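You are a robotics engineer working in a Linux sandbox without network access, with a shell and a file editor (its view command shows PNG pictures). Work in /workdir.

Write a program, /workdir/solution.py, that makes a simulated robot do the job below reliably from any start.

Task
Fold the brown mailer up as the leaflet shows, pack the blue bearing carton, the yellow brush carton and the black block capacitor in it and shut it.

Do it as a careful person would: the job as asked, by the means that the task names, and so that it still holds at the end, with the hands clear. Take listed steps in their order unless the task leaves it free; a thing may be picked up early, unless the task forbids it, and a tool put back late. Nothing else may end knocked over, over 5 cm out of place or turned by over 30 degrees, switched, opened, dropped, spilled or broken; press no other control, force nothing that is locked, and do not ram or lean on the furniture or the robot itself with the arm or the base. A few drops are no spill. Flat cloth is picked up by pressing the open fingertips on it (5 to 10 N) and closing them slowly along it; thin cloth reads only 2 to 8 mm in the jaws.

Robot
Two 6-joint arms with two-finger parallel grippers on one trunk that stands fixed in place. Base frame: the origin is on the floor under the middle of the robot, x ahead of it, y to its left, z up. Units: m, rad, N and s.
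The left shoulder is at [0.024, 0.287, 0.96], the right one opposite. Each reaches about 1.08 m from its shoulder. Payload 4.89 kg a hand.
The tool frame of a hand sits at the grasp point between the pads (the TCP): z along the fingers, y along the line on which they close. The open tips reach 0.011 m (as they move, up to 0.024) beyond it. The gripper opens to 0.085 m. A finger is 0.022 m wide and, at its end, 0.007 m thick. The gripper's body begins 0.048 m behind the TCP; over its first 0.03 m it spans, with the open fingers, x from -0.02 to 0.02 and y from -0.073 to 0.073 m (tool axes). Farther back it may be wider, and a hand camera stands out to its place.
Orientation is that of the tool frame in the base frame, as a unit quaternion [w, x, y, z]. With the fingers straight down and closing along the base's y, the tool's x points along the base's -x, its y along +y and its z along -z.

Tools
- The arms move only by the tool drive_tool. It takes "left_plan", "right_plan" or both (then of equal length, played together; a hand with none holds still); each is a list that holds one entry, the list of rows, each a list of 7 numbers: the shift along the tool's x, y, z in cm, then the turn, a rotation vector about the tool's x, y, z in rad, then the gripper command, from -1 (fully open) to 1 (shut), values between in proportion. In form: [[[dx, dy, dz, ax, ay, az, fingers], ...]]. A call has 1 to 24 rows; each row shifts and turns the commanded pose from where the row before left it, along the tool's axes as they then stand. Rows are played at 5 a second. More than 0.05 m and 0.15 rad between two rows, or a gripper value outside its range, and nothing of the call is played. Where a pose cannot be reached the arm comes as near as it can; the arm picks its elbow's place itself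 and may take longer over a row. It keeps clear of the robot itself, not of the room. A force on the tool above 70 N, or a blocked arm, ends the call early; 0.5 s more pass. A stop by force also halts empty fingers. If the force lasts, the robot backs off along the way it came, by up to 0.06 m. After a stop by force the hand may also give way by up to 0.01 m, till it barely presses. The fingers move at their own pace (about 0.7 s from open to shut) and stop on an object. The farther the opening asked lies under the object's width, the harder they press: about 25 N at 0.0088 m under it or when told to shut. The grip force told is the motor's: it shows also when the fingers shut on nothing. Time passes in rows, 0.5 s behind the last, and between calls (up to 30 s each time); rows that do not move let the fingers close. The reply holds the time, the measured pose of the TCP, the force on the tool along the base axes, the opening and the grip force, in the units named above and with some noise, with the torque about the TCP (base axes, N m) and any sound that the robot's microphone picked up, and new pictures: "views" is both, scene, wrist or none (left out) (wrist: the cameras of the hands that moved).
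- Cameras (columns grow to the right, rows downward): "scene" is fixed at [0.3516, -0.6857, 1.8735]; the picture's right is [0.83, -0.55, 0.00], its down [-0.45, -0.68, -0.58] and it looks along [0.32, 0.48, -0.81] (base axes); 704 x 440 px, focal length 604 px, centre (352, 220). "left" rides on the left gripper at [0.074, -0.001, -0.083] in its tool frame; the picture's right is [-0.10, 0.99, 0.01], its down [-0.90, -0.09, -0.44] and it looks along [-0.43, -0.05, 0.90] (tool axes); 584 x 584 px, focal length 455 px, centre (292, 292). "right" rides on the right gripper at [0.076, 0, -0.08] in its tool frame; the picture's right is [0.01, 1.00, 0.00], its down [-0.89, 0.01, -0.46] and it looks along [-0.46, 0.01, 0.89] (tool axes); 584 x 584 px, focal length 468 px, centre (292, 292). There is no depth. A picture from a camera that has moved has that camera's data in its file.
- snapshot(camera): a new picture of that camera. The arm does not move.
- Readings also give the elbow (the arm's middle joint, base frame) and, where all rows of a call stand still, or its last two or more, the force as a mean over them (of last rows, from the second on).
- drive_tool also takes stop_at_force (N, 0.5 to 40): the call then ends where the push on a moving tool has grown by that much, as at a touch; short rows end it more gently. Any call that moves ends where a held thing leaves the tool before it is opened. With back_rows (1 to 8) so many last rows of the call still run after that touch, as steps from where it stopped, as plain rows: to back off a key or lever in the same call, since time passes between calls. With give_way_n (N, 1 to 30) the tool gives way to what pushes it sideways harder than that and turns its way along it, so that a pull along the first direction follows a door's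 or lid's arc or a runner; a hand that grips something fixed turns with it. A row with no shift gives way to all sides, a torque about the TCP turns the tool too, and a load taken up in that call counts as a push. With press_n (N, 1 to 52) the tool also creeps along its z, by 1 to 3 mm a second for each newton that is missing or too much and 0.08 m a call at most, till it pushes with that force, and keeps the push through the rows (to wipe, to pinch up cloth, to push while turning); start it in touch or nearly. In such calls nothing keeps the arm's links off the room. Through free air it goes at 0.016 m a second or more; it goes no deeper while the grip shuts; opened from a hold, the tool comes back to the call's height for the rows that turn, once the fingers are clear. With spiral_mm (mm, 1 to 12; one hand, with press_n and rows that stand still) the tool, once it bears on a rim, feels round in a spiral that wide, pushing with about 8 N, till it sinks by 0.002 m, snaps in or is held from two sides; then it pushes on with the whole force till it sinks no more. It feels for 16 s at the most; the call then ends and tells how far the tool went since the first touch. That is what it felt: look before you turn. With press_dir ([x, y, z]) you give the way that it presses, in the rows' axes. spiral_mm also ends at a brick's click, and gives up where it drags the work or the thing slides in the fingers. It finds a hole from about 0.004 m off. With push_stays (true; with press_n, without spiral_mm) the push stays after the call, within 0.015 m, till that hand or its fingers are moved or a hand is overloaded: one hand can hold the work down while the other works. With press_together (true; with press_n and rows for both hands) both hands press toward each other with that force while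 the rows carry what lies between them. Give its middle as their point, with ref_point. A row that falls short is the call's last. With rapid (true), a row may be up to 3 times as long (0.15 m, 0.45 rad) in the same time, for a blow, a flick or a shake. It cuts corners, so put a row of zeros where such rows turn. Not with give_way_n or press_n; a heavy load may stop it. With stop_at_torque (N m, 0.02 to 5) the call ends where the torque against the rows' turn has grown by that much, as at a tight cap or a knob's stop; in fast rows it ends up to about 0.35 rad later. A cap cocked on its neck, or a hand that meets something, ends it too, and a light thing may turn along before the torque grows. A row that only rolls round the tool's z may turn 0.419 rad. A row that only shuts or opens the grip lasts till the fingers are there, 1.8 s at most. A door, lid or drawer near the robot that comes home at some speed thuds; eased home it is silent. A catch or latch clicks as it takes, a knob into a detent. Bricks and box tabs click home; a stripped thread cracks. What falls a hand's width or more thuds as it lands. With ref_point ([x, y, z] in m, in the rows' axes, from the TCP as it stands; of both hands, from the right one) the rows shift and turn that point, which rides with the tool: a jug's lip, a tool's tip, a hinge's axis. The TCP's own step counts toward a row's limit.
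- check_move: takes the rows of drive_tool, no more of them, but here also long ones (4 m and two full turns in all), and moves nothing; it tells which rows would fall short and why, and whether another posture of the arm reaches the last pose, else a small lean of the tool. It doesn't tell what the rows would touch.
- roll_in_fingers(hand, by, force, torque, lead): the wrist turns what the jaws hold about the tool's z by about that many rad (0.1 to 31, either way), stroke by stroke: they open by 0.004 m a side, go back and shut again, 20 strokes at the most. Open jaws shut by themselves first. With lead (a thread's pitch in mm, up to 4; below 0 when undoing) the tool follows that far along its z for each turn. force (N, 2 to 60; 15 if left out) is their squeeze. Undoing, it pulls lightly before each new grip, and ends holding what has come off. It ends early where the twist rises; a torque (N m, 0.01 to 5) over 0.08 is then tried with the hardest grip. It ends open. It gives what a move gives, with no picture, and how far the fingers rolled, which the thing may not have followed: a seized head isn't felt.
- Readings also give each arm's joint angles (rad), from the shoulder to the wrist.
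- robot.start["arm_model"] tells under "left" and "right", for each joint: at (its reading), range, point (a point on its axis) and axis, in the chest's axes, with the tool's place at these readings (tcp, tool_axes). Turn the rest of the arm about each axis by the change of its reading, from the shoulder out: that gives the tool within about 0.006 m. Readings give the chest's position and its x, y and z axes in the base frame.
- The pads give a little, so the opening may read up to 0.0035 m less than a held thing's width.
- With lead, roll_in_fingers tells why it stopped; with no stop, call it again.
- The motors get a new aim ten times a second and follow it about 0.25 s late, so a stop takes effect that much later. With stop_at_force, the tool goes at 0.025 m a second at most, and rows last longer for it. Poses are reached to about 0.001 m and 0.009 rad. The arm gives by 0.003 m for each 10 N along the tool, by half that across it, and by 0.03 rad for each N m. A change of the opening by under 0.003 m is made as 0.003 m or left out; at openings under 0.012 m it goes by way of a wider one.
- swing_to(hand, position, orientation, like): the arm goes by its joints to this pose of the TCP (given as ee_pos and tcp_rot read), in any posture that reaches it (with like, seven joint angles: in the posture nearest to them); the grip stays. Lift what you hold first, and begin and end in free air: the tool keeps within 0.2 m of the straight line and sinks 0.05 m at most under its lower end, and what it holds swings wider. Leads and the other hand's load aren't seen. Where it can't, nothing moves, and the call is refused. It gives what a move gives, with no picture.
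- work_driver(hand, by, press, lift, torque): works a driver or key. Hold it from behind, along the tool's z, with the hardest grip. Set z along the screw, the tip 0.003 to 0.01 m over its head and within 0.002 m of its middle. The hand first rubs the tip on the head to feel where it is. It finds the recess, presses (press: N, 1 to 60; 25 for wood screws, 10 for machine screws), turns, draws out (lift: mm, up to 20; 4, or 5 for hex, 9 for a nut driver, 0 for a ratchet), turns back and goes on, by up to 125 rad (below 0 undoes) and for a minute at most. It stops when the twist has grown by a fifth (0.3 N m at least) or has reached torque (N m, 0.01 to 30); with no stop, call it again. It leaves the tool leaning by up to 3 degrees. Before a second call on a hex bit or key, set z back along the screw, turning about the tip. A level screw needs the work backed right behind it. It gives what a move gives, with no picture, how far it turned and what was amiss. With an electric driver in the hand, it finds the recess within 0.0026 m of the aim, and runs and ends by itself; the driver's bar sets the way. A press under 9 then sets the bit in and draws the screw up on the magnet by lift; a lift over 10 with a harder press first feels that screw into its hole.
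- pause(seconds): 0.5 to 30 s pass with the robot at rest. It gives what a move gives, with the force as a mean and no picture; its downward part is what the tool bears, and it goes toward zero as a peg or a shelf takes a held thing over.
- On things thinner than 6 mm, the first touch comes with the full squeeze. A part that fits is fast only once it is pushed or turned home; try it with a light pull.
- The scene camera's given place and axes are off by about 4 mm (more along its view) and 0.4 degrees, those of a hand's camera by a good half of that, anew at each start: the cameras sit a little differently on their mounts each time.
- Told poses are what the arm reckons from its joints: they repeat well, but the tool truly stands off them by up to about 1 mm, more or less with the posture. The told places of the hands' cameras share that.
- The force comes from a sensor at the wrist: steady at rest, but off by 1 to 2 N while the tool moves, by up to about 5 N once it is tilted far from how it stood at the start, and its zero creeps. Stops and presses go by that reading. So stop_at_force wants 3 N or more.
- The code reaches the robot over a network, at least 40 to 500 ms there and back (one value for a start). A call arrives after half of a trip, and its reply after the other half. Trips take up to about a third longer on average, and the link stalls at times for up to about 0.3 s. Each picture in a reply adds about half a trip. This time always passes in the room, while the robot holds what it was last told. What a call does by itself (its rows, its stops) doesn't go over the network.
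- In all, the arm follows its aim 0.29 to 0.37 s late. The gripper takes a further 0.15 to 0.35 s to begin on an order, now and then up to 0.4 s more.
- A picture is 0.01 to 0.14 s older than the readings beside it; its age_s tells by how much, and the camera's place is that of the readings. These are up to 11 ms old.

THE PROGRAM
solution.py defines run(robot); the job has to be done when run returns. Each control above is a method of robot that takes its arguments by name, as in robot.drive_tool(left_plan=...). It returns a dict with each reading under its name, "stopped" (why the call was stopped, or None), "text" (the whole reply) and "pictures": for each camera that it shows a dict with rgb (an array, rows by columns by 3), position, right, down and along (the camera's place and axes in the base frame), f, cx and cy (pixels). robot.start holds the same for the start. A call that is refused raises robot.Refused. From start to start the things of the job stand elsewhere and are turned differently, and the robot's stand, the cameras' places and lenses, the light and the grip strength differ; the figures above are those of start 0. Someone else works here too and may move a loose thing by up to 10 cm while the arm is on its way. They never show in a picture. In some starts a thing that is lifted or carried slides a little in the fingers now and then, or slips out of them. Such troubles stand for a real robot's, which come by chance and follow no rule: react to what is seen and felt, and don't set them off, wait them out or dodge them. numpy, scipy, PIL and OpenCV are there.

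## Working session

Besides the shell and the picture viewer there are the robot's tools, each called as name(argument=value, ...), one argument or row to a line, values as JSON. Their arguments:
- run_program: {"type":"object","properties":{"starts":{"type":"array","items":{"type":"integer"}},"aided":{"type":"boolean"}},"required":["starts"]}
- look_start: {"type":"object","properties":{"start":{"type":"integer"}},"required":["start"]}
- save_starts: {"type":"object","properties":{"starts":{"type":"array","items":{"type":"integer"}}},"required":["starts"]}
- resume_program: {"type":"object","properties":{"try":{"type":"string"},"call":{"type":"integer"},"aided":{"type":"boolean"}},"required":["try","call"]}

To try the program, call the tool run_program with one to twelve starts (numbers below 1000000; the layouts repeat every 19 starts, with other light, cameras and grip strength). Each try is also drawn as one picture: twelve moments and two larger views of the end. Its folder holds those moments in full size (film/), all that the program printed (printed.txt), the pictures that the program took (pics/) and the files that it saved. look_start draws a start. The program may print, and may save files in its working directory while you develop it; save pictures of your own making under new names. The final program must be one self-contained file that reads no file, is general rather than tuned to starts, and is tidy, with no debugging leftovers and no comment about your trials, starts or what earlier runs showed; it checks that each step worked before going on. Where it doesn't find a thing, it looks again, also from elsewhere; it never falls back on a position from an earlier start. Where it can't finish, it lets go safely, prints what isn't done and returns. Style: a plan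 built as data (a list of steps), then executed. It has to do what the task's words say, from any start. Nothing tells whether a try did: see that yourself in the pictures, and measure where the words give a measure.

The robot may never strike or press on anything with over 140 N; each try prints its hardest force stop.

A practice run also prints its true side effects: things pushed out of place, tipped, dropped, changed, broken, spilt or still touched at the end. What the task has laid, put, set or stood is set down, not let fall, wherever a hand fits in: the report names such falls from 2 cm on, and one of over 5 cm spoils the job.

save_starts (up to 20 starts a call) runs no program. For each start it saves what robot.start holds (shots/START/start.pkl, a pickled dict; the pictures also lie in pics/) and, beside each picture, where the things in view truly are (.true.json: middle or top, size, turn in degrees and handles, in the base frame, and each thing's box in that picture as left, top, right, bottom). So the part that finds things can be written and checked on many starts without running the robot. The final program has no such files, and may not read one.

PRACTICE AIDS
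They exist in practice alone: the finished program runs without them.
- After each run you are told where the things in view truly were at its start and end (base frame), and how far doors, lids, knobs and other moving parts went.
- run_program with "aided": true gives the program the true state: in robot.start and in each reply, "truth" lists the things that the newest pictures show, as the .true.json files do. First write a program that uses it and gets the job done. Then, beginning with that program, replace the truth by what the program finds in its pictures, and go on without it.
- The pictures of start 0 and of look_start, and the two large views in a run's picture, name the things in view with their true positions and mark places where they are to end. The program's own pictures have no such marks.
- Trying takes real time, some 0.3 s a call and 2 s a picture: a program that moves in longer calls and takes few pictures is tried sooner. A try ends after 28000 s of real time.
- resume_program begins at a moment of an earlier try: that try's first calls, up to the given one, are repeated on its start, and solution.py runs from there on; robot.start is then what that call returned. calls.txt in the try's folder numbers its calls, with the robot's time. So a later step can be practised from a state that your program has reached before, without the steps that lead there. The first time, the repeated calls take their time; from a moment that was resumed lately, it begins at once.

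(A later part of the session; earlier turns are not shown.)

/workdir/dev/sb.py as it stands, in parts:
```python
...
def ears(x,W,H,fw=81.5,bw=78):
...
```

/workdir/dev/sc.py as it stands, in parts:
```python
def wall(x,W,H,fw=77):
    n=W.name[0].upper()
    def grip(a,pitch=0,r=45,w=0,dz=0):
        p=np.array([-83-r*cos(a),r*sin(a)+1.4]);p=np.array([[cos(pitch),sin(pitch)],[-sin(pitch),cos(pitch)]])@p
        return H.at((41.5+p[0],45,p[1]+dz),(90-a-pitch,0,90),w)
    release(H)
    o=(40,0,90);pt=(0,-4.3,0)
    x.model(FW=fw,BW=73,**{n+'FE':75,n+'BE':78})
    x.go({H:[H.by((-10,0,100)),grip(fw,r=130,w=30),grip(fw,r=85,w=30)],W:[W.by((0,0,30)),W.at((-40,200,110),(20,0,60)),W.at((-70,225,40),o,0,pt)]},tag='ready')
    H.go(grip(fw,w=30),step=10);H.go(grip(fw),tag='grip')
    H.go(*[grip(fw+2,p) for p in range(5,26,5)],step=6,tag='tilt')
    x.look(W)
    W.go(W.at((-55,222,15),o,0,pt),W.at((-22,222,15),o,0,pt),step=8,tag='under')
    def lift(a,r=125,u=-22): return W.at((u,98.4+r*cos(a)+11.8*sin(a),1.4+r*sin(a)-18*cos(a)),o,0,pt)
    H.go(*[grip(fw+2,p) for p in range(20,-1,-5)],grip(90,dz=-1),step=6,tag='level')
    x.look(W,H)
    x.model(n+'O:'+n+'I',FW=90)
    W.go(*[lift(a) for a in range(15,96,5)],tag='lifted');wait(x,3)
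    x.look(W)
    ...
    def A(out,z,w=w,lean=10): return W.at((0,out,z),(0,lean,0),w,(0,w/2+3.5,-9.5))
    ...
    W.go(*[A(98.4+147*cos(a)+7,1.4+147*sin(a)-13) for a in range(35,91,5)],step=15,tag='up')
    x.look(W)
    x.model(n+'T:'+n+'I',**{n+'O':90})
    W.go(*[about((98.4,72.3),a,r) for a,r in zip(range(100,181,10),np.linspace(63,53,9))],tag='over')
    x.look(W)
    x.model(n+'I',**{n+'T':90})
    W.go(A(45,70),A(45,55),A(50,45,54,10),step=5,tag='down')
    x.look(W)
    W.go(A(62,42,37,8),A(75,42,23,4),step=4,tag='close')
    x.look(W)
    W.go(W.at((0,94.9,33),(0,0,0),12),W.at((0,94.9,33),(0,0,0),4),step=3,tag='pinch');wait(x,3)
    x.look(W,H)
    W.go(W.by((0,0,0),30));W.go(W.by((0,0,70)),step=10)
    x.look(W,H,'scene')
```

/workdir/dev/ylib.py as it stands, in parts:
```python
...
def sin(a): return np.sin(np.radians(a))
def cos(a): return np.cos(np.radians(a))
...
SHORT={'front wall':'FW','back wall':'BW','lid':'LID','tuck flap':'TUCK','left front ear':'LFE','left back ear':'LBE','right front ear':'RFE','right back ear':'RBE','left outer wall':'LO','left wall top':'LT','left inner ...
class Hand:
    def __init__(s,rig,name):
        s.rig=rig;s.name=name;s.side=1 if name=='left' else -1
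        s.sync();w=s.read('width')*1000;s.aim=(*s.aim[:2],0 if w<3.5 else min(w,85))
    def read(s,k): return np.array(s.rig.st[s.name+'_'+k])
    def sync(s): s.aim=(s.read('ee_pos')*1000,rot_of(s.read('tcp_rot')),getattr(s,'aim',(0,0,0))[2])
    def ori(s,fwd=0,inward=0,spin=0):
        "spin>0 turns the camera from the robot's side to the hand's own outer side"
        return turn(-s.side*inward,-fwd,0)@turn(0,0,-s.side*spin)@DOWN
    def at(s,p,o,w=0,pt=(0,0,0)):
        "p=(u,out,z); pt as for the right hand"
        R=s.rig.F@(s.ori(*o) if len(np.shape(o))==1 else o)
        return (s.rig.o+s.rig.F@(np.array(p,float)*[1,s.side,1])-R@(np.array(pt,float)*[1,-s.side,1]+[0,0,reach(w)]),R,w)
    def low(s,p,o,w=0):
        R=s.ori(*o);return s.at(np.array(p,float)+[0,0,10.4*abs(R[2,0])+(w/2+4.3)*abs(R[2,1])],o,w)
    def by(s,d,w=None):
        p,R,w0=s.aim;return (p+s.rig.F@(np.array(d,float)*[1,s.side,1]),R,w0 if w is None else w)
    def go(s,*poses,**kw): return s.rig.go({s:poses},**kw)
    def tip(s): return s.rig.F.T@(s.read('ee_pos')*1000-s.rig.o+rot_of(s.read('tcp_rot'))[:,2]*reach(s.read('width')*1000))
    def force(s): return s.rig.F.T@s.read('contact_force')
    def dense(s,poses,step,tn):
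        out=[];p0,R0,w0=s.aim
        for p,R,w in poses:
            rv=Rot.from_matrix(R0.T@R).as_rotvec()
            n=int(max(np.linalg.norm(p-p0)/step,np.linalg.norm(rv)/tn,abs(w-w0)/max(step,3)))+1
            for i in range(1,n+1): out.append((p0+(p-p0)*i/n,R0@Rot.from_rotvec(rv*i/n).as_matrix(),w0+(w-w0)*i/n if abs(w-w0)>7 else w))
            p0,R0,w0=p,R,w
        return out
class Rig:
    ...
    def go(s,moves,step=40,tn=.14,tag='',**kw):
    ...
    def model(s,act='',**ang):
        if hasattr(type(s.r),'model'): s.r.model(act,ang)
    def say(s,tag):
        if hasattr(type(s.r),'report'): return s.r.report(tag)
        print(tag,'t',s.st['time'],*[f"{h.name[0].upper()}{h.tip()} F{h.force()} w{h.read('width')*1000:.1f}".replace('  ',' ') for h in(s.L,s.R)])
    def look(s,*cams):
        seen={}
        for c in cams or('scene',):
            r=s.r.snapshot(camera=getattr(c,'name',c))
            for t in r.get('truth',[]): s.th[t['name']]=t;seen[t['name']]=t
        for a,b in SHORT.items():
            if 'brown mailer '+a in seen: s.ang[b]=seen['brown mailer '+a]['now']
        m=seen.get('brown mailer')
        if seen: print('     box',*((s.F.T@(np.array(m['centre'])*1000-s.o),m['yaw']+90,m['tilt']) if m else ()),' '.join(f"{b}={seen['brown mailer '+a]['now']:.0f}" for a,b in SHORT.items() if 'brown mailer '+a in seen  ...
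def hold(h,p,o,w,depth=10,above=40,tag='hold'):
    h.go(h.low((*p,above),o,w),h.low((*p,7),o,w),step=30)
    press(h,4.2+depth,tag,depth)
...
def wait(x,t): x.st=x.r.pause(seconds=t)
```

```bash
cd /workdir; tail -24 runs/027_start0/calls.txt | tr '\n' ';'
(cat dev/ylib.py; cat <<'E'
def run(robot):
    x=Rig(robot,(732,19,727.5,11));W=R=x.R;L=x.L
    ow=(10,51,0)
    def rod(a,out=62,s=160): return R.at((41.5+s*cos(a)+14*sin(a),out,1.4+s*sin(a)-14*cos(a)),ow,0,(0,0,-8))
    W.go(W.at((0,200,150),ow),rod(55,200),rod(55),step=25,tag='behind');x.look(W)
    oh=(0,20,90)
    L.go(L.low((-30,180,120),oh,50))
    hold(L,(0,180),oh,50,14)
    for a in (70,80,86,92,97):
        W.go(rod(a),step=5,tag=f'{a}');x.look(W,'scene')
    W.go(rod(75),rod(55),step=5);x.look(W,'scene')
E
) > solution.py
```

```text
122 285.9 s drive_tool;123 288.9 s drive_tool;124 289.3 s snapshot;125 291.2 s drive_tool;126 291.8 s snapshot;127 293.6 s drive_tool;128 294.1 s snapshot;129 296.0 s drive_tool;130 296.5 s snapshot;131 298.9 s drive_tool;132 304.1 s drive_tool;133 304.6 s snapshot;134 308.0 s drive_tool;135 308.6 s snapshot;136 309.3 s snapshot;137 312.6 s drive_tool;138 313.2 s snapshot;139 313.9 s snapshot;140 316.6 s drive_tool;141 317.2 s snapshot;142 317.9 s snapshot;143 324.2 s drive_tool;144 324.8 s snapshot;145 325.5 s snapshot;
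```

resume_program(
  try="027_start0",
  call=130,
  aided=true,
)

```text
start 0: the program ran to its end; ended at 340 s after 24 calls; force stops 0; side effects: mailer left inner is still touched; picture: runs/028_start0/film.png
truly, at the start (base frame, m): brown mailer middle [0.726, 0.012, 0.729], turned -86.0 degrees; blue bearing carton middle [0.72, -0.328, 0.745], turned 178.0 degrees; brown mailer inside top [0.73, 0.012, 0.731], turned -86.0 degrees; yellow brush carton middle [0.824, -0.337, 0.745], turned -48.0 degrees; black block capacitor middle [0.916, -0.324, 0.746], turned -79.0 degrees; brown mailer left front ear middle [0.643, 0.119, 0.729], turned to -0.0 degrees (shut 90.0, open 0.0); brown mailer left outer wall middle [0.717, 0.146, 0.729], turned to -0.0 degrees (shut 90.0, open 0.0); brown mailer left wall top middle [0.714, 0.184, 0.729], turned to -0.0 degrees (shut 90.0, open 0.0); brown mailer front wall middle [0.649, 0.007, 0.729], turned to -0.0 degrees (shut 90.0, open 0.0); brown mailer left inner wall middle [0.711, 0.222, 0.729], turned to -0.0 degrees (shut 90.0, open 0.0); brown mailer left back ear middle [0.793, 0.13, 0.729], turned to 0.0 degrees (shut 90.0, open 0.0); brown mailer back wall middle [0.803, 0.017, 0.729], turned to -0.0 degrees (shut 90.0, open 0.0); brown mailer right front ear middle [0.658, -0.106, 0.729], turned to -0.0 degrees (shut 90.0, open 0.0); brown mailer left lid wing middle [0.868, 0.134, 0.729], turned to 0.0 degrees (shut 90.0, open 0.0); order board middle [0.816, -0.325, 0.733], turned -95.0 degrees; brown mailer right inner wall middle [0.74, -0.198, 0.729], turned to -0.0 degrees (shut 90.0, open 0.0)
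truly, at the end (base frame, m): brown mailer middle [0.732, 0.019, 0.729], turned -79.0 degrees; blue bearing carton middle [0.72, -0.328, 0.745], turned 178.0 degrees; brown mailer inside top [0.736, 0.02, 0.731], turned -79.0 degrees; yellow brush carton middle [0.824, -0.337, 0.745], turned -48.0 degrees; black block capacitor middle [0.916, -0.324, 0.746], turned -79.0 degrees; brown mailer left wall top middle [0.699, 0.189, 0.729], turned to -0.5 degrees (shut 90.0, open 0.0); brown mailer left inner wall middle [0.692, 0.226, 0.729], turned to 0.5 degrees (shut 90.0, open 0.0); brown mailer left outer wall middle [0.706, 0.151, 0.729], turned to -0.0 degrees (shut 90.0, open 0.0); brown mailer left back ear middle [0.751, 0.138, 0.763], turned to -1.4 degrees (shut 90.0, open 0.0); brown mailer left front ear middle [0.669, 0.122, 0.763], turned to -0.9 degrees (shut 90.0, open 0.0); brown mailer right lid wing middle [0.792, -0.083, 0.838], turned to 0.1 degrees (shut 90.0, open 0.0); brown mailer left lid wing middle [0.749, 0.137, 0.838], turned to 0.0 degrees (shut 90.0, open 0.0); brown mailer lid middle [0.77, 0.027, 0.84], turned to 1.5 degrees (shut 90.0, open 0.0); brown mailer tuck flap middle [0.766, 0.026, 0.912], turned to 1.5 degrees (shut 90.0, open 0.0); brown mailer right wall top middle [0.751, -0.074, 0.8], turned to 93.7 degrees (shut 90.0, open 0.0); brown mailer back wall middle [0.772, 0.027, 0.765], turned to 90.9 degrees (shut 90.0, open 0.0)
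truly, parts that move: brown mailer left front ear turns from 90 (shut) to 0 (open) degrees: -0 at the start, -0.9 to -0 on the way, -0.9 at the end; brown mailer left outer wall turns from 90 (shut) to 0 (open) degrees: -0 at the start, -0 to 0.3 on the way, -0 at the end; brown mailer left wall top turns from 90 (shut) to 0 (open) degrees: -0 at the start, -0.5 to -0 on the way, -0.5 at the end; brown mailer front wall turns from 90 (shut) to 0 (open) degrees: -0 at the start, -0 to 90.1 on the way, 90 at the end; brown mailer left inner wall turns from 90 (shut) to 0 (open) degrees: -0 at the start, -0 to 0.5 on the way, 0.5 at the end; brown mailer left back ear turns from 90 (shut) to 0 (open) degrees: 0 at the start, -1.4 to 0 on the way, -1.4 at the end; brown mailer back wall turns from 90 (shut) to 0 (open) degrees: -0 at the start, -0 to 91 on the way, 90.9 at the end; brown mailer right front ear turns from 90 (shut) to 0 (open) degrees: -0 at the start, -0 to 89.3 on the way, 89.3 at the end
behind t 301.9 L[-40.9 43.9 106.9] F[0.1 0.3 0.5] w40.0 R[145.4 -55.1 119.3] F[-1.4 -0. -3.5] w0.0
     box [0.  0.  1.5] 11.0 0 FW=90 BW=72 RT=94 RI=86
hold t 310.9 L[ 0.2 179.2  6. ] F[-2.4 -2.8 30.6] w53.6 R[144.9 -55.4 119.7] F[-1.8 -0.2 -3.6] w0.0
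70 t 313.9 L[ 0.1 179.2  6. ] F[-2.8 -2.5 30.7] w53.6 R[109.5 -55.1 142.4] F[-1.5 -0.1 -3.7] w0.0
     box [0.  0.  1.5] 11.0 0 BW=88 RT=94 RI=86
80 t 318.0 L[ 0.1 179.2  6. ] F[-2.8 -2.7 30.9] w53.6 R[ 83.3 -55.1 152.4] F[-1.3 -0.2 -3.9] w0.0
     box [0.  0.  1.5] 11.0 0 RT=94 RI=86
86 t 321.5 L[ 0.1 179.3  6. ] F[-2.6 -2.3 30.8] w53.6 R[ 66.9 -54.8 155.5] F[-1.2 -0.2 -3.4] w0.0
     box [0.  0.  1.5] 11.0 0 RT=94 RI=86
92 t 325.1 L[ 0.1 179.3  6. ] F[-2.7 -2.2 30.2] w53.6 R[ 49.9 -54.8 157.6] F[-0.6 0.1 -4.2] w0.0
     box [0.  0.  1.5] 11.0 0 LID=5 RT=94 RI=86
97 t 328.6 L[ 0.1 179.3  6. ] F[-2.8 -1.9 30.3] w53.6 R[ 36.2 -54.9 157.6] F[ 0.5 -0.4 -3.6] w0.0
     box [0.  0.  2.5] 11.0 0 LID=10 TUCK=2 RT=94 RI=86
     box [0.  0.  1.5] 11.0 0 BW=91 RT=94
```

```bash
cd /workdir; tail -1 runs/028_start0/calls.txt
python3 - <<'E'
s=open('dev/sc.py').read()
i=s.index("    W.go(A(62,42,37,8)")
s=s[:i]+'''    W.go(A(62,40,37,8),W.at((0,85,20),(0,0,0),31),W.at((0,85,11),(0,0,0),31),step=4,tag='close')
    x.look(W)
    W.go(*[W.at((0,100-w/2,z),(0,0,0),w) for w,z in((27,11),(24,11.5),(21,12),(18,12.5),(15,13),(12,13.5)) for _ in range(3)],step=3,tag='pinch')
    x.look(W)
    W.go(W.at((0,95,13),(0,0,0),0),tag='tight')
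    x.look(W)
    W.go(W.by((0,0,0),20));W.go(W.by((0,0,80)),step=10)
    W.go(W.at((0,92,90),(5,0,0),0));W.go(W.at((0,92,67),(5,0,0),0),step=3,tag='seat');W.go(W.by((0,0,50)))
    x.look(W,H,'scene')
    H.go(H.by((0,0,0),40));H.go(H.by((0,0,60)),step=10)
'''
open('dev/sc.py','w').write(s)
E
(cat dev/ylib.py dev/sb.py dev/sc.py; cat <<'E'
def left(x):
    L,R=x.L,x.R
    x.go({R:[R.by((0,150,30)),R.at((-20,190,160),(8,0,0))],L:[L.by((0,0,120)),L.at((-20,190,160),(8,0,25))]},tag='swap')
    ears(x,L,R,90,90)
    wall(x,L,R,88)
def run(robot):
    x=Rig(robot,(732,19,727.5,11));x.L.go(x.L.by((0,0,25),62),step=4);wait(x,.5);x.L.sync();left(x)
E
) > solution.py;NS=[0] python3 dev/fake.py "x.go({x.L:x.L.low((0,180,20),(0,20,90)),x.R:x.R.at((145,55,120),(10,51,0))},tag='x')" "x.model(FW=90,BW=90,RO=90,RT=90,RI=90,RFE=90,RBE=90)" left | cut -c1-220
```

```text
154 339.1 s snapshot
x          gap 247 
swap       gap 257 
above      gap 121 
hold       gap 117  r:TUCK=-1 r:LID=-1 r:RT=-1 r:RI=-1 r:BASE=-1 r:RFE=-1 r:RBE=-1 r:RO=0 r:table=-12
ear touch  gap 84  r:BASE=-1 r:LID=-1 r:RFE=-1 r:RBE=-1 r:RO=0 r:RI=-1 r:table=-12 l:LW=-1 LBE 0(88,132) 7(89,131)
ear in     gap 29  l:LW=-1 r:BASE=-1 r:LID=-1 r:RFE=-1 r:RBE=-1 r:RO=0 r:RI=-1 r:table=-12 l:LFE=-1 l:LO=3 l:BASE=2 l:FW=1 l:table=5 LBE 16(92,131) 29(65,131) 47(74,131) 63(73,131) 79(64,128) 87(62,130) 96(67,121) 111(65
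ear touch  gap 34  l:BASE=2 l:FW=3 l:LFE=-1 l:LO=3 l:table=5 r:BASE=-1 r:LID=-1 r:RFE=-1 r:RBE=-1 r:RO=0 r:RI=-1 r:table=-12 LBE 133(64,125) 119(64,125) 102(66,123) 90(63,131) 82(72,129) LFE 0(-86,133) 0(-86,130) 12(-87,
ear in     gap 44  r:BASE=-1 r:LID=-1 r:RFE=-1 r:RBE=-1 r:RO=0 r:RI=-1 r:table=-12 l:FW=7 l:LBE=-1 l:LW=-1 l:LID=2 LFE 19(-87,131) 26(-87,129) 36(-87,130) 43(-87,129) 49(-87,129) 60(-86,130) 69(-85,128) 78(-83,128) 84(-8
ready      gap 49  l:LID=2 l:LBE=-1 l:LW=-1 r:BASE=-1 r:LID=-1 r:RFE=-1 r:RBE=-1 r:RO=0 r:RI=-1 r:table=-12 r:RT=-1 LFE 122(-81,124) 103(-81,123) 90(-81,116) 80(-84,129)
grip       gap 176  r:FW=-1
tilt       gap 180  r:FW=-1 r:LID=-1 r:TUCK=0
under      gap 198  r:LID=-1 r:TUCK=0 l:LI=7
level      gap 164  l:LI=7 r:LID=5 r:TUCK=5 r:FW=-1
lifted     gap 52  r:FW=-1 LO:LI 43(-32,245) 45(-32,243) 46(-32,241) 50(-33,243) 53(-34,245) 52(-37,236) 56(-35,237) 61(-37,241) 65(-35,241) 69(-35,244) 73(-34,244) 78(-32,243) 82(-30,243) 86(-28,242) 90(-20,235) 96(-29,
back       gap 68  r:FW=-1 LO:LI 50(-33,243) 45(-32,243)
turn       gap 178  r:FW=-1
up         gap 75  r:FW=-1 LO:LI 36(7,246) 41(7,246) 46(7,246) 51(7,246) 56(7,247) 61(7,247) 66(7,247) 71(3,247) 76(7,244) 81(10,232) 87(10,232) 92(10,233)
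over       gap 25  r:FW=-1 l:LFE=7 LT:LI 10(10,234) 20(10,235) 29(10,235) 39(10,223) 50(10,223) 60(10,224) 70(10,224) 81(10,220) 91(-7,220)
down       gap 25  l:LFE=0 r:FW=-1 l:LBE=2 l:LO=5 LI 7(-0,221) 12(3,221) 17(-3,223) 22(-7,224) 26(-3,225) 30(-7,227) 33(-3,229) 39(-0,229) 45(-3,231)
close      gap 30  l:LFE=-1 l:LBE=-1 l:LO=-1 r:FW=-1 l:LT=-1 LI 47(-3,230) 51(-3,229) 53(-10,228) 56(-10,227) 59(-10,226) 66(-0,229) 69(-3,233) 70(-3,236) 71(-3,238) 72(-3,241)
pinch      gap 38  l:LFE=-1 l:LBE=1 l:LO=-1 l:LT=0 r:FW=-1 LI 200(-13,180) 250(-20,182) 300(-28,239) 350(19,188) 400(-20,193) 440(-7,238) 490(-7,209) 540(14,224) 590(-13,236) 640(35,228) 681(19,182) 731(-14,215)
tight      gap 46  l:LFE=-1 l:LBE=0 l:LO=-1 l:LT=-1 r:FW=-1 LI 756(-0,203)
seat       gap 24  l:LFE=0 l:LBE=1 l:LO=-1 l:LT=-1 r:FW=-1 LI 781(10,218) 830(10,214) 880(-3,204) 930(-3,192) 980(19,243) 1021(-11,204) 1028(-11,199) 1040(-10,182) 1090(-10,179) 1140(10,181)
```

```bash
cd /workdir; cat > dev/sd.py <<'E'
SWEEP=[(22,21),(32,14.4),(38,8),(36,-1),(32,-7)]
def grip(H,a,pitch=0,r=45,w=0,dz=0,out=45):
    p=np.array([-83-r*cos(a),r*sin(a)+1.4]);p=np.array([[cos(pitch),sin(pitch)],[-sin(pitch),cos(pitch)]])@p
    return H.at((41.5+p[0],out,p[1]+dz),(90-a-pitch,0,90),w)
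def ears(x,W,H,fw=81.5,bw=78):
    n=W.name[0].upper()
    x.model(FW=fw,BW=bw)
    x.go({H:[grip(H,fw,r=130,w=30),grip(H,fw,r=85,w=30)],W:[W.at((-10,165,110),(20,8,25))]},tag='above')
    H.go(grip(H,fw,w=30),step=10);H.go(grip(H,fw),tag='grip')
    for e,wall,fwd,path in ((1,bw,27,[(0,62,25,30),(-10,49,25,30),(-8,46,25,30),(3,41,20,30),(13,32,10,30),(22,21,0,26),(32,14.4,0,22),(37,8,0,19),(36,-1,0,17),(32,-7,0,17)]),
                            (-1,fw,6,[(-2,62,-15,44),(-2,51,-15,44),(-1,46,-15,44),(7,43,-15,44),(16,35,-8,44)]+[(*p,0,40) for p in SWEEP])):
        k=n+('FE','BE')[e>0]
        def at(du,dv,spin,z,up=0): return W.at((e*(41.5+z/np.tan(np.radians(wall))-du),94.9+dv,z+up),(fwd,10,spin),0,(0,0,-8))
        W.go(at(path[0][0]+20*(e>0),*path[0][1:],up=55),at(*path[0]),step=25)
        x.model(k)
        W.go(at(*path[1]),at(*path[2]),step=4,tag='ear touch')
        W.go(*[at(*p) for p in path[3:]],step=6,tag='ear in');wait(x,2)
        x.look(W)
        x.model(k,**{k:80})
        W.go(*[at(*p) for p in path[-2:5:-1]],at(34,28,0,44),at(34+15*(e>0),30,0,44,up=45),step=10)
        x.look(W);x.model()
E
python3 - <<'E'
s=open('dev/sc.py').read()
i=s.index("    def grip");j=s.index("    H.go(*[grip(fw+2,p) for p in range(5")
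s=s[:i]+'''    o=(40,0,90);pt=(0,-4.3,0)
    W.go(W.by((0,0,30)),W.at((-40,200,110),(20,0,60)),W.at((-70,225,40),o,0,pt),tag='ready')
'''+s[j:].replace('grip(','grip(H,')
open('dev/sd.py','a').write(s)
E
(cat dev/ylib.py dev/sd.py; cat <<'E'
def left(x):
    L,R=x.L,x.R
    x.go({L:[L.by((0,80,30)),L.at((-20,190,160),(8,0,25))]},tag='swap')
    ears(x,L,R,90,72)
    wall(x,L,R,88)
def run(robot):
    x=Rig(robot,(732,19,727.5,11));left(x)
E
) > solution.py;NS=[0] python3 dev/fake.py "x.go({x.L:x.L.low((-41,44,107),(0,0,90)),x.R:x.R.at((0,92,110),(5,0,0))},tag='x')" "x.model(FW=90,BW=72,RO=90,RT=90,RI=90,RFE=90,RBE=90)" left | cut -c1-180 | head -10
```

```text
x          gap 24 
swap       gap 50 
above      gap 105 
grip       gap 104  r:FW=-1
ear touch  gap 98  r:FW=-1 LBE 0(87,133) 1(92,131) 14(91,130)
ear in     gap 49  r:FW=-1 l:LO=3 l:BASE=2 l:LFE=4 l:table=5 l:FW=6 LBE 28(91,131) 40(95,129) 54(67,130) 70(63,130) 83(53,128) 91(50,131) 102(58,124) 119(56,126) 132(57,126)
ear touch  gap 53  l:BASE=2 l:FW=6 l:LFE=4 l:LO=3 l:table=5 r:FW=-1 LBE 119(56,126) 102(58,124) 91(50,131) 83(60,130) LFE 0(-86,133) 0(-86,130) 12(-87,130)
ear in     gap 34  r:FW=-1 l:FW=7 l:LBE=6 LFE 19(-87,131) 26(-87,129) 36(-87,130) 43(-87,129) 49(-87,129) 60(-86,130) 69(-85,128) 78(-83,128) 84(-83,129) 90(-81,116) 98(-81,119) 10
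ready      gap 40  r:FW=-1 l:LBE=6 LFE 122(-81,124) 103(-81,123) 90(-81,116) 80(-84,129)
tilt       gap 181  r:FW=-1 r:LID=1 r:TUCK=1
```

resume_program(
  try="027_start0",
  call=130,
  aided=true,
)

```text
start 0: the program ran to its end; ended at 426 s after 53 calls; force stops 0; side effects: none; picture: runs/029_start0/film.png
truly, at the start (base frame, m): brown mailer middle [0.726, 0.012, 0.729], turned -86.0 degrees; blue bearing carton middle [0.72, -0.328, 0.745], turned 178.0 degrees; brown mailer inside top [0.73, 0.012, 0.731], turned -86.0 degrees; yellow brush carton middle [0.824, -0.337, 0.745], turned -48.0 degrees; black block capacitor middle [0.916, -0.324, 0.746], turned -79.0 degrees; brown mailer left front ear middle [0.643, 0.119, 0.729], turned to -0.0 degrees (shut 90.0, open 0.0); brown mailer left outer wall middle [0.717, 0.146, 0.729], turned to -0.0 degrees (shut 90.0, open 0.0); brown mailer left wall top middle [0.714, 0.184, 0.729], turned to -0.0 degrees (shut 90.0, open 0.0); brown mailer front wall middle [0.649, 0.007, 0.729], turned to -0.0 degrees (shut 90.0, open 0.0); brown mailer left inner wall middle [0.711, 0.222, 0.729], turned to -0.0 degrees (shut 90.0, open 0.0); brown mailer left back ear middle [0.793, 0.13, 0.729], turned to 0.0 degrees (shut 90.0, open 0.0); brown mailer back wall middle [0.803, 0.017, 0.729], turned to -0.0 degrees (shut 90.0, open 0.0); brown mailer right front ear middle [0.658, -0.106, 0.729], turned to -0.0 degrees (shut 90.0, open 0.0); brown mailer left lid wing middle [0.868, 0.134, 0.729], turned to 0.0 degrees (shut 90.0, open 0.0); order board middle [0.816, -0.325, 0.733], turned -95.0 degrees; brown mailer right inner wall middle [0.74, -0.198, 0.729], turned to -0.0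 degrees (shut 90.0, open 0.0)
truly, at the end (base frame, m): brown mailer middle [0.732, 0.019, 0.729], turned -79.0 degrees; blue bearing carton middle [0.72, -0.328, 0.745], turned 178.0 degrees; brown mailer inside top [0.736, 0.02, 0.731], turned -79.0 degrees; yellow brush carton middle [0.824, -0.337, 0.745], turned -48.0 degrees; black block capacitor middle [0.916, -0.324, 0.746], turned -79.0 degrees; brown mailer left wall top middle [0.714, 0.113, 0.8], turned to 94.4 degrees (shut 90.0, open 0.0); brown mailer right wall top middle [0.751, -0.074, 0.8], turned to 93.6 degrees (shut 90.0, open 0.0); brown mailer left lid wing middle [0.785, 0.144, 0.833], turned to 0.0 degrees (shut 90.0, open 0.0); brown mailer front wall middle [0.692, 0.011, 0.765], turned to 90.1 degrees (shut 90.0, open 0.0); brown mailer left inner wall middle [0.715, 0.109, 0.765], turned to 85.0 degrees (shut 90.0, open 0.0); brown mailer left outer wall middle [0.714, 0.116, 0.765], turned to 89.6 degrees (shut 90.0, open 0.0); brown mailer right front ear middle [0.727, -0.079, 0.763], turned to 89.3 degrees (shut 90.0, open 0.0); brown mailer left front ear middle [0.691, 0.108, 0.763], turned to 89.3 degrees (shut 90.0, open 0.0); brown mailer right inner wall middle [0.75, -0.07, 0.765], turned to 85.8 degrees (shut 90.0, open 0.0); brown mailer right outer wall middle [0.751, -0.077, 0.765], turned to 89.6 degrees (shut 90.0, open 0.0); brown mailer lid middle [0.807, 0.034, 0.835], turned to 0.7 degrees (shut 90.0, open 0.0)
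truly, parts that move: brown mailer left front ear turns from 90 (shut) to 0 (open) degrees: -0 at the start, -0.9 to 132 on the way, 89.3 at the end; brown mailer left outer wall turns from 90 (shut) to 0 (open) degrees: -0 at the start, -0 to 90.3 on the way, 89.6 at the end; brown mailer left wall top turns from 90 (shut) to 0 (open) degrees: -0 at the start, -0.2 to 99.8 on the way, 94.4 at the end; brown mailer front wall turns from 90 (shut) to 0 (open) degrees: -0 at the start, -0 to 90.2 on the way, 90.1 at the end; brown mailer left inner wall turns from 90 (shut) to 0 (open) degrees: -0 at the start, -0 to 109.7 on the way, 85 at the end; brown mailer left back ear turns from 90 (shut) to 0 (open) degrees: 0 at the start, -1.4 to 124.4 on the way, 89.8 at the end; brown mailer back wall turns from 90 (shut) to 0 (open) degrees: -0 at the start, -0 to 71.8 on the way, 71.7 at the end; brown mailer right front ear turns from 90 (shut) to 0 (open) degrees: -0 at the start, -0 to 89.3 on the way, 89.3 at the end
.0 0 FW=90 BW=72 LFE=132 LBE=71 RFE=89 RO=90 RT=94 RI=86
     box [0.  0.  2.5] 11.0 0 FW=90 BW=72 LFE=76 LBE=71 RFE=89 RO=90 RT=94 RI=86
ready t 348.9 L[-73.5 224.4 38.2] F[-0.2 1.2 3. ] w0.0 R[-42. -44.4 46.4] F[ 0.  0.2 -0.9] w2.9
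tilt t 352.2 L[-73.4 224.5 38. ] F[-0.2 1.1 2.8] w0.0 R[-14.6 -44.8 77.2] F[ 0.2 1. -0.4] w2.9
     box [ 5.1  0.  19.5] 11.0 25 FW=90 BW=72 RFE=89 RO=90 RT=94 RI=86
under t 356.1 L[-25.2 221.  13. ] F[-0.4 1.  3.1] w0.0 R[-14.6 -44.9 77.4] F[ 0.6 0.8 -0.7] w2.9
level t 359.5 L[-25.6 221.1 13.1] F[-1.9 0.6 2.6] w0.0 R[-41.2 -44.4 46.3] F[1.4 0.6 2.2] w3.2
     box [ 2.9 -0.6  2.5] 9.0 0 FW=90 BW=72 LFE=76 RFE=89 LO=13 LT=5 LI=4 RO=90 RT=94 RI=86
lifted t 365.8 L[-25.2 98.7 125.6] F[-0.5 1.8 2.2] w0.0 R[-41.7 -44.5 46.1] F[-0.  0.4 1.7] w2.9
     box [ 1.  -0.2  1.5] 11.0 0 FW=90 BW=72 LFE=90 RFE=89 RBE=89 LO=90 LT=8 LI=7 RO=90 RT=94 RI=86
back t 373.2 L[-25.4 216.1 36.6] F[-0.6 1.2 2.9] w0.0 R[-41.6 -44.4 46. ] F[-0.1 0.  1.9] w3.2
     box [ 1.  -0.2  1.5] 11.0 0 FW=90 BW=72 LFE=83 RFE=89 LO=38 RO=90 RT=94 RI=86
turn t 378.1 L[ 0.2 277.3 70.8] F[-0.6 0.4 0.1] w62.3 R[-41.7 -44.4 46.1] F[-0.9 0.5 1.5] w2.9
up t 381.9 L[ 0.4 137.1 121.3] F[-0.2 1.6 0.1] w62.3 R[-41.6 -44.4 46.1] F[-0.4 0.8 1.1] w2.9
     box [ 1.  -0.2  1.5] 11.0 0 FW=90 BW=72 LBE=88 RFE=89 LO=88 LT=5 LI=4 RO=90 RT=94 RI=86
over t 385.8 L[ 0.4 77.1 68.7] F[-1.4 1.9 1.7] w62.3 R[-41.7 -44.6 46.1] F[ 0.1 -0.6 1.5] w2.9
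     box [ 1.  -0.2  1.5] 11.0 0 FW=90 LFE=90 LBE=90 RFE=89 LO=90 LT=78 LI=12 RO=90 RT=94 RI=86
down t 390.3 L[ 0.4 78.1 31.3] F[-0.3 0.2 2.3] w54.0 R[-41.7 -44.3 46.1] F[-0.5 1.5 1.7] w2.9
     box [ 1.  -0.2  1.5] 11.0 0 FW=90 BW=72 LFE=90 RFE=89 LO=90 LT=100 LI=32 RO=90 RT=94 RI=86
close t 394.3 L[ 0.7 85.1 13.4] F[-0.6 3.9 5.1] w31.0 R[-41.8 -44.6 46.1] F[-0.7 -1.  1.2] w2.9
     box [ 1.  -0.2  1.5] 11.0 0 FW=90 BW=72 LFE=90 RFE=89 LO=90 LT=100 LI=60 RO=90 RT=94 RI=86
pinch t 402.6 L[ 0.5 93.2 13.8] F[-0.6 2. -0.9] w14.4 R[-41.7 -44.4 46.2] F[-0.7 -1.  1.9] w2.9
     box [ 1.  -0.2  2.5] 11.0 0 FW=90 BW=72 LFE=89 RFE=89 LO=90 LT=71 LI=105 RO=90 RT=94 RI=86
tight t 405.5 L[ 0.3 95. 13.4] F[ 0.9 3.3 -0.3] w9.4 R[-41.9 -44.9 46.1] F[-1.2 -2.2 2.2] w2.9
     box [0.  0.  1.5] 11.0 0 FW=90 BW=72 LFE=89 RFE=89 LO=90 LT=70 LI=110 RO=90 RT=94 RI=86
   ! ['heard: click']
seat t 416.4 L[ 0.2 90.9 73.8] F[-3.3 0.7 12.7] w0.0 R[-41.7 -44.4 46. ] F[0. 0.1 0.3] w2.9
     box [0.  0.  1.5] 11.0 0 FW=90 BW=72 LFE=89 RFE=89 LO=90 LT=94 LI=85 RO=90 RT=94 RI=86
```

```bash
cd /workdir; tail -1 runs/029_start0/calls.txt
ls runs/029_start0/film; python3 - <<'E'
import cv2,numpy as np,glob
fs=sorted(glob.glob('runs/029_start0/pics/*.png'))[-3:]
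ims=[cv2.imread(f) for f in fs]
cv2.imwrite('/tmp/a.png',np.hstack([cv2.resize(i[::-1,::-1],(440,440)) if i.shape[0]>500 else i for i in ims]))
E
```

```text
183 425.4 s drive_tool
00_296s.png
01_312s.png
02_312s.png
03_330s.png
04_349s.png
05_370s.png
06_370s.png
07_390s.png
08_411s.png
09_420s.png
10_420s.png
11_426s.png
```

View /tmp/a.png

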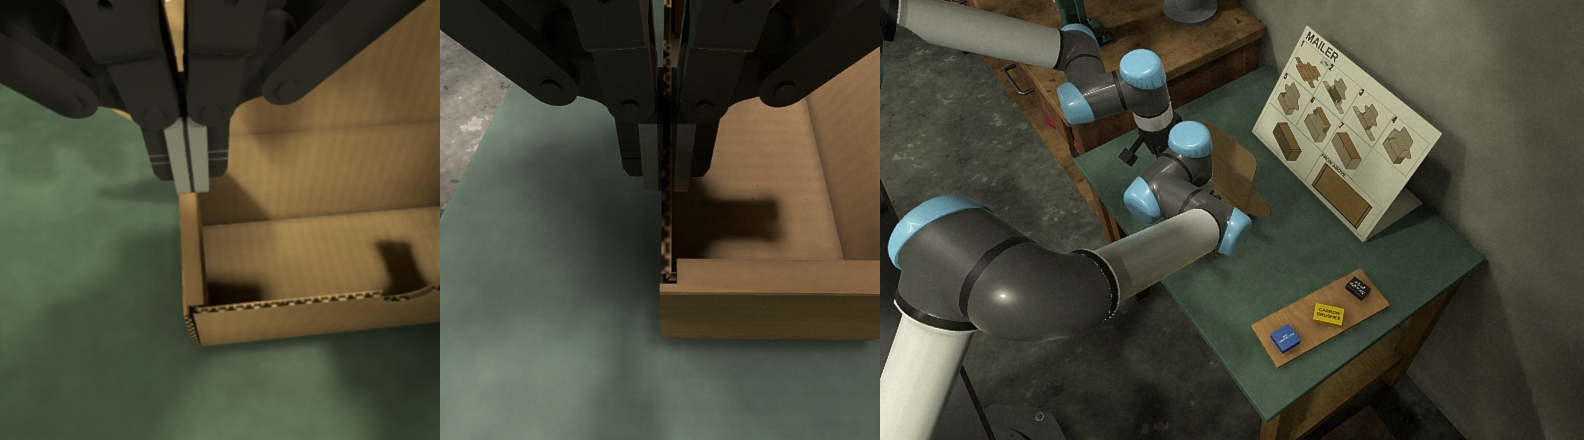

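```bash
cd /workdir; (cat dev/ylib.py dev/sd.py; cat <<'E'
def test(x):
    L,R=x.L,x.R
    x.model(FW=90,BW=72,RO=90,RT=90,RI=90,RFE=90,RBE=90,LO=90,LT=90,LI=90,LFE=90,LBE=90)
    oh=(10,15,90)
    x.go({L:[L.at((-15,120,120),oh,40)],R:[R.by((0,60,40)),R.at((-20,200,170),(0,30,0)),R.at((130,200,150),(0,40,0))]},tag='a')
    L.go(L.at((-8,92,80),oh,40,(-10.4,0,0)));L.go(L.at((-8,92,64),(5,15,90),40,(-10.4,0,0)),step=3,tag='hold')
    o=(0,40,0)
    R.go(R.at((115,60,120),o),tag='behind')
    x.model('BW:LID')
    for u in (90,80,70,60,54,50,46):
        R.go(R.at((u,60,120),o),step=3);wait(x,.5);x.say(str(u))
    x.look(R,L)
    x.model(BW=90)
    R.go(R.at((90,60,120),o),R.at((90,200,130),o),R.at((-10,200,150),(20,20,0)),R.at((0,10,120),(20,0,0)),R.at((15,10,60),(20,0,0)),tag='in')
    x.look(R,L)
    for u in (26,30,33,36,40,45):
        R.go(R.at((u,10,60),(20,0,0)),step=3);wait(x,.5);x.say(str(u));x.look(R)
    R.go(R.at((15,10,60),(20,0,0)));x.look(R,L)
def run(robot):
    x=Rig(robot,(732,19,727.5,11));test(x)
E
) > solution.py; sed -i "s/ and abs(seen\['brown mailer '+a\]\['now'\])>1.9))/ and abs(seen['brown mailer '+a]['now'])>1.9 and b not in HIDE))/; s/^class Hand:/HIDE='RO RT RI LO LT LI RFE RBE LFE LBE'.split()\nclass Hand:/" solution.py dev/ylib.py; NS=[0] python3 dev/fake.py "x.go({x.R:x.R.low((-41,44,107),(0,0,90)),x.L:x.L.at((0,92,117),(5,0,0))},tag='x')" test | cut -c1-180
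```

```text
x          gap 23 
a          gap 55 
hold       gap 298  l:FW=-1 l:LFE=-1 l:LO=-1 l:LT=-1 l:LI=-1
behind     gap 173  l:FW=-1 l:LFE=-1 l:LO=-1 l:LT=-1 l:LI=-1 r:TUCK=-1
90         gap 160  l:FW=-1 l:LFE=-1 l:LO=-1 l:LT=-1 l:LI=-1 r:TUCK=-1 r:RW=3 l:LBE=5 BW:LID 67(192,-76) 68(191,-76) 71(193,-63) 72(192,-80) 73(193,-65) 74(192,-65) 75(192,-82) 76(
80         gap 155  l:FW=-1 l:LFE=-1 l:LBE=5 l:LO=-1 l:LT=-1 l:LI=-1 r:TUCK=-1 r:RW=4 BW:LID 79(192,-84)
70         gap 150  l:FW=-1 l:LFE=-1 l:LBE=4 l:LO=-1 l:LT=-1 l:LI=-1 r:TUCK=-1 r:RW=1 l:LW=5 BW:LID 85(191,-85)
60         gap 146  l:FW=-1 l:LFE=-1 l:LBE=4 l:LO=-1 l:LT=-1 l:LI=-1 l:LW=-1 r:TUCK=-1 r:RW=1 BW:LID 86(191,-85) 87(191,-85) 88(191,-85) 89(191,-85)
54         gap 143  l:FW=-1 l:LFE=-1 l:LBE=3 l:LO=-1 l:LT=-1 l:LI=-1 l:LW=-1 r:TUCK=1 r:RW=1 BW:LID 90(190,-86) 91(188,-84)
50         gap 142  l:FW=-1 l:LFE=-1 l:LBE=3 l:LO=-1 l:LT=-1 l:LI=-1 l:LW=-1 r:TUCK=1 r:RW=0 BW:LID 92(188,-84) 93(189,-84)
46         gap 141  l:FW=-1 l:LFE=-1 l:LBE=2 l:LO=-1 l:LT=-1 l:LI=-1 l:LW=-1 r:TUCK=2 r:RW=1 BW:LID 94(189,-84) 95(189,-84)
in         gap 20  l:FW=-1 l:LFE=-1 l:LBE=3 l:LO=-1 l:LT=-1 l:LI=-1 l:LW=-1 r:TUCK=4
26         gap 27  l:FW=-1 l:LFE=-1 l:LBE=3 l:LO=-1 l:LT=-1 l:LI=-1 l:LW=-1 r:TUCK=-1 r:BW=4
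30         gap 27  l:FW=-1 l:LFE=-1 l:LBE=3 l:LO=-1 l:LT=-1 l:LI=-1 l:LW=-1 r:BW=0 r:LID=3 r:TUCK=-1
33         gap 27  l:FW=-1 l:LFE=-1 l:LBE=3 l:LO=-1 l:LT=-1 l:LI=-1 l:LW=-1 r:BW=-1 r:LID=1 r:TUCK=-1
36         gap 28  l:FW=-1 l:LFE=-1 l:LBE=3 l:LO=-1 l:LT=-1 l:LI=-1 l:LW=-1 r:BW=-1 r:LID=-1 r:TUCK=-1
40         gap 29  l:FW=-1 l:LFE=-1 l:LBE=3 l:LO=-1 l:LT=-1 l:LI=-1 l:LW=-1 r:BW=-1 r:LID=-1 r:TUCK=-1
45         gap 30  l:FW=-1 l:LFE=-1 l:LBE=3 l:LO=-1 l:LT=-1 l:LI=-1 l:LW=-1 r:BW=-1 r:LID=-1 r:TUCK=-1
```

```bash
cd /workdir; (cat dev/ylib.py dev/sd.py; cat <<'E'
def test(x):
    L,R=x.L,x.R
    x.model(FW=90,BW=72,RO=90,RT=90,RI=90,RFE=90,RBE=90,LO=90,LT=90,LI=90,LFE=90,LBE=90)
    oh=(0,15,90)
    x.go({L:[L.at((-10,120,120),oh,40)],R:[R.by((0,0,40),0),R.at((0,25,130),(0,0,0))]},tag='a')
    L.go(L.at((-8,92,82),oh,40,(10.4,0,0)));L.go(L.at((-8,95,62),oh,40,(10.4,0,0)),step=3,tag='hold')
    o=(0,0,0)
    R.go(R.at((-20,25,60),o),tag='in');wait(x,.5);x.say('0')
    for u in (-29,-31,-33,-35,-38,-42,-48):
        R.go(R.at((u,25,60),o),step=3);wait(x,.5);x.say(str(u));x.look(R)
    R.go(R.at((-15,25,60),o));x.look(R,L)
def run(robot):
    x=Rig(robot,(732,19,727.5,11));test(x)
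E
) > solution.py; NS=[0] python3 dev/fake.py "x.go({x.R:x.R.low((-41,44,107),(0,0,90)),x.L:x.L.at((0,92,117),(5,0,0))},tag='x')" test | cut -c1-180 | head -6
```

```text
x          gap 23 
a          gap 28 
hold       gap 17  l:LT=-1 l:LI=-1 l:LFE=-1 l:LO=-1 l:FW=-1 l:LBE=4
in         gap 20  l:FW=-1 l:LFE=-1 l:LBE=4 l:LO=-1 l:LT=-1 l:LI=-1
0          gap 9000 
-29        gap 24  l:FW=-1 l:LFE=-1 l:LBE=4 l:LO=-1 l:LT=-1 l:LI=-1 r:FW=1
```

resume_program(
  try="029_start0",
  call=183,
  aided=true,
)

```text
start 0: the program ran to its end; ended at 469 s after 29 calls; force stops 0; side effects: mailer left roll is still touched; picture: runs/030_start0/film.png
truly, at the start (base frame, m): brown mailer middle [0.726, 0.012, 0.729], turned -86.0 degrees; blue bearing carton middle [0.72, -0.328, 0.745], turned 178.0 degrees; brown mailer inside top [0.73, 0.012, 0.731], turned -86.0 degrees; yellow brush carton middle [0.824, -0.337, 0.745], turned -48.0 degrees; black block capacitor middle [0.916, -0.324, 0.746], turned -79.0 degrees; brown mailer left front ear middle [0.643, 0.119, 0.729], turned to -0.0 degrees (shut 90.0, open 0.0); brown mailer left outer wall middle [0.717, 0.146, 0.729], turned to -0.0 degrees (shut 90.0, open 0.0); brown mailer left wall top middle [0.714, 0.184, 0.729], turned to -0.0 degrees (shut 90.0, open 0.0); brown mailer front wall middle [0.649, 0.007, 0.729], turned to -0.0 degrees (shut 90.0, open 0.0); brown mailer left inner wall middle [0.711, 0.222, 0.729], turned to -0.0 degrees (shut 90.0, open 0.0); brown mailer left back ear middle [0.793, 0.13, 0.729], turned to 0.0 degrees (shut 90.0, open 0.0); brown mailer back wall middle [0.803, 0.017, 0.729], turned to -0.0 degrees (shut 90.0, open 0.0); brown mailer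 right front ear middle [0.658, -0.106, 0.729], turned to -0.0 degrees (shut 90.0, open 0.0); brown mailer left lid wing middle [0.868, 0.134, 0.729], turned to 0.0 degrees (shut 90.0, open 0.0); order board middle [0.816, -0.325, 0.733], turned -95.0 degrees; brown mailer right inner wall middle [0.74, -0.198, 0.729], turned to -0.0 degrees (shut 90.0, open 0.0)
truly, at the end (base frame, m): brown mailer middle [0.72, 0.015, 0.729], turned -86.0 degrees; blue bearing carton middle [0.72, -0.328, 0.745], turned 178.0 degrees; brown mailer inside top [0.724, 0.015, 0.731], turned -86.0 degrees; yellow brush carton middle [0.824, -0.337, 0.745], turned -48.0 degrees; black block capacitor middle [0.916, -0.324, 0.746], turned -79.0 degrees; brown mailer left wall top middle [0.714, 0.11, 0.8], turned to 95.3 degrees (shut 90.0, open 0.0); brown mailer left inner wall middle [0.715, 0.106, 0.765], turned to 84.3 degrees (shut 90.0, open 0.0); brown mailer left outer wall middle [0.714, 0.114, 0.765], turned to 89.6 degrees (shut 90.0, open 0.0); brown mailer left front ear middle [0.69, 0.109, 0.763], turned to 89.3 degrees (shut 90.0, open 0.0); brown mailer front wall middle [0.678, 0.012, 0.765], turned to 88.6 degrees (shut 90.0, open 0.0); brown mailer left back ear middle [0.749, 0.112, 0.767], turned to 89.2 degrees (shut 90.0, open 0.0); brown mailer right wall top middle [0.726, -0.08, 0.8], turned to 93.6 degrees (shut 90.0, open 0.0); brown mailer back wall middle [0.773, 0.019, 0.763], turned to 71.7 degrees (shut 90.0, open 0.0); brown mailer right inner wall middle [0.726, -0.076, 0.765], turned to 85.8 degrees (shut 90.0, open 0.0); brown mailer lid middle [0.796, 0.02, 0.835], turned to 0.7 degrees (shut 90.0, open 0.0); brown mailer left lid wing middle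 [0.788, 0.132, 0.833], turned to 0.0 degrees (shut 90.0, open 0.0)
truly, parts that move: brown mailer left front ear turns from 90 (shut) to 0 (open) degrees: -0 at the start, -0.9 to 132 on the way, 89.3 at the end; brown mailer left outer wall turns from 90 (shut) to 0 (open) degrees: -0 at the start, -0 to 90.3 on the way, 89.6 at the end; brown mailer left wall top turns from 90 (shut) to 0 (open) degrees: -0 at the start, -0 to 95.3 on the way, 95.3 at the end; brown mailer front wall turns from 90 (shut) to 0 (open) degrees: -0 at the start, -0 to 90.2 on the way, 88.6 at the end; brown mailer left inner wall turns from 90 (shut) to 0 (open) degrees: -0 at the start, -0 to 109.7 on the way, 84.3 at the end; brown mailer left back ear turns from 90 (shut) to 0 (open) degrees: 0 at the start, -1.4 to 124.5 on the way, 89.2 at the end; brown mailer back wall turns from 90 (shut) to 0 (open) degrees: -0 at the start, -0 to 71.8 on the way, 71.7 at the end; brown mailer right front ear turns from 90 (shut) to 0 (open) degrees: -0 at the start, -0 to 89.3 on the way, 89.3 at the end
a t 429.6 L[ -9.7 119.8 119.3] F[-0.1 0.4 0.8] w40.0 R[ 0.5 -24.9 130.4] F[-0.7 -0.5 -0.4] w0.0
hold t 433.9 L[-7. 84. 75.8] F[-2.3 -1.2 22.4] w42.1 R[ 0.1 -25. 130.9] F[-0.6 -0.5 -0.1] w0.0
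in t 435.6 L[-7. 84. 75.8] F[-2.5 -1.4 22.3] w42.1 R[-20.6 -24.8 60.3] F[ 0.2 -0.2 -0.4] w0.0
0 t 437.1 L[-7. 84. 75.8] F[-2.5 -1.2 22.4] w42.1 R[-20.5 -24.6 60.3] F[ 0.1 0.2 -0.2] w0.0
-29 t 440.5 L[-6.9 84. 75.8] F[-2.3 -1.6 22.1] w42.1 R[-29. -24.9 60.3] F[ 0.8 0.6 -1.2] w0.0
     box [1.2 0.8 2.5] 11.0 0 FW=90 BW=72
-31 t 444.2 L[-7. 84.1 75.7] F[-2.7 -1. 22.2] w42.1 R[-30.2 -24.6 60.5] F[ 2.2 1.6 -1.3] w0.0
     box [0.2 1.  2.5] 11.0 0 FW=89 BW=72
-33 t 448.2 L[-7.1 84. 75.7] F[-2.8 -0.8 22.4] w42.1 R[-32.3 -24.7 60.6] F[ 1.7 0.2 -1.3] w0.0
     box [-1.   0.2  2.5] 10.0 0 FW=88 BW=72
-35 t 452.0 L[-7.1 84.1 75.8] F[-2.7 -0.6 22.4] w42.1 R[-34.9 -24.4 60.4] F[ 3.1 1.2 -1.9] w0.0
     box [-2.   0.4  2.5] 9.0 0 FW=88 BW=72
-38 t 456.0 L[-7.1 84.1 75.8] F[-2.8 -0.7 22.4] w42.1 R[-36.6 -24.9 60.7] F[ 3.1 1.5 -1.4] w0.0
     box [-4.1 -0.2  2.5] 8.0 0 FW=88 BW=72
-42 t 460.2 L[-7.2 84.1 75.8] F[-3. -1.1 22.7] w42.1 R[-40.7 -24.5 61. ] F[ 2.8 1.1 -0.7] w0.0
     box [-7.3 -0.6  2.5] 7.0 0 FW=88 BW=72
-48 t 464.3 L[-7.2 84.3 75.7] F[-2.9 0.1 23.2] w42.5 R[-47.2 -24.1 60.6] F[2.4 0.3 0.5] w0.0
     box [-12.5  -1.6   1.5] 4.0 0 FW=88 BW=72
     box [-12.5  -1.6   1.5] 4.0 0 FW=88 BW=72
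```

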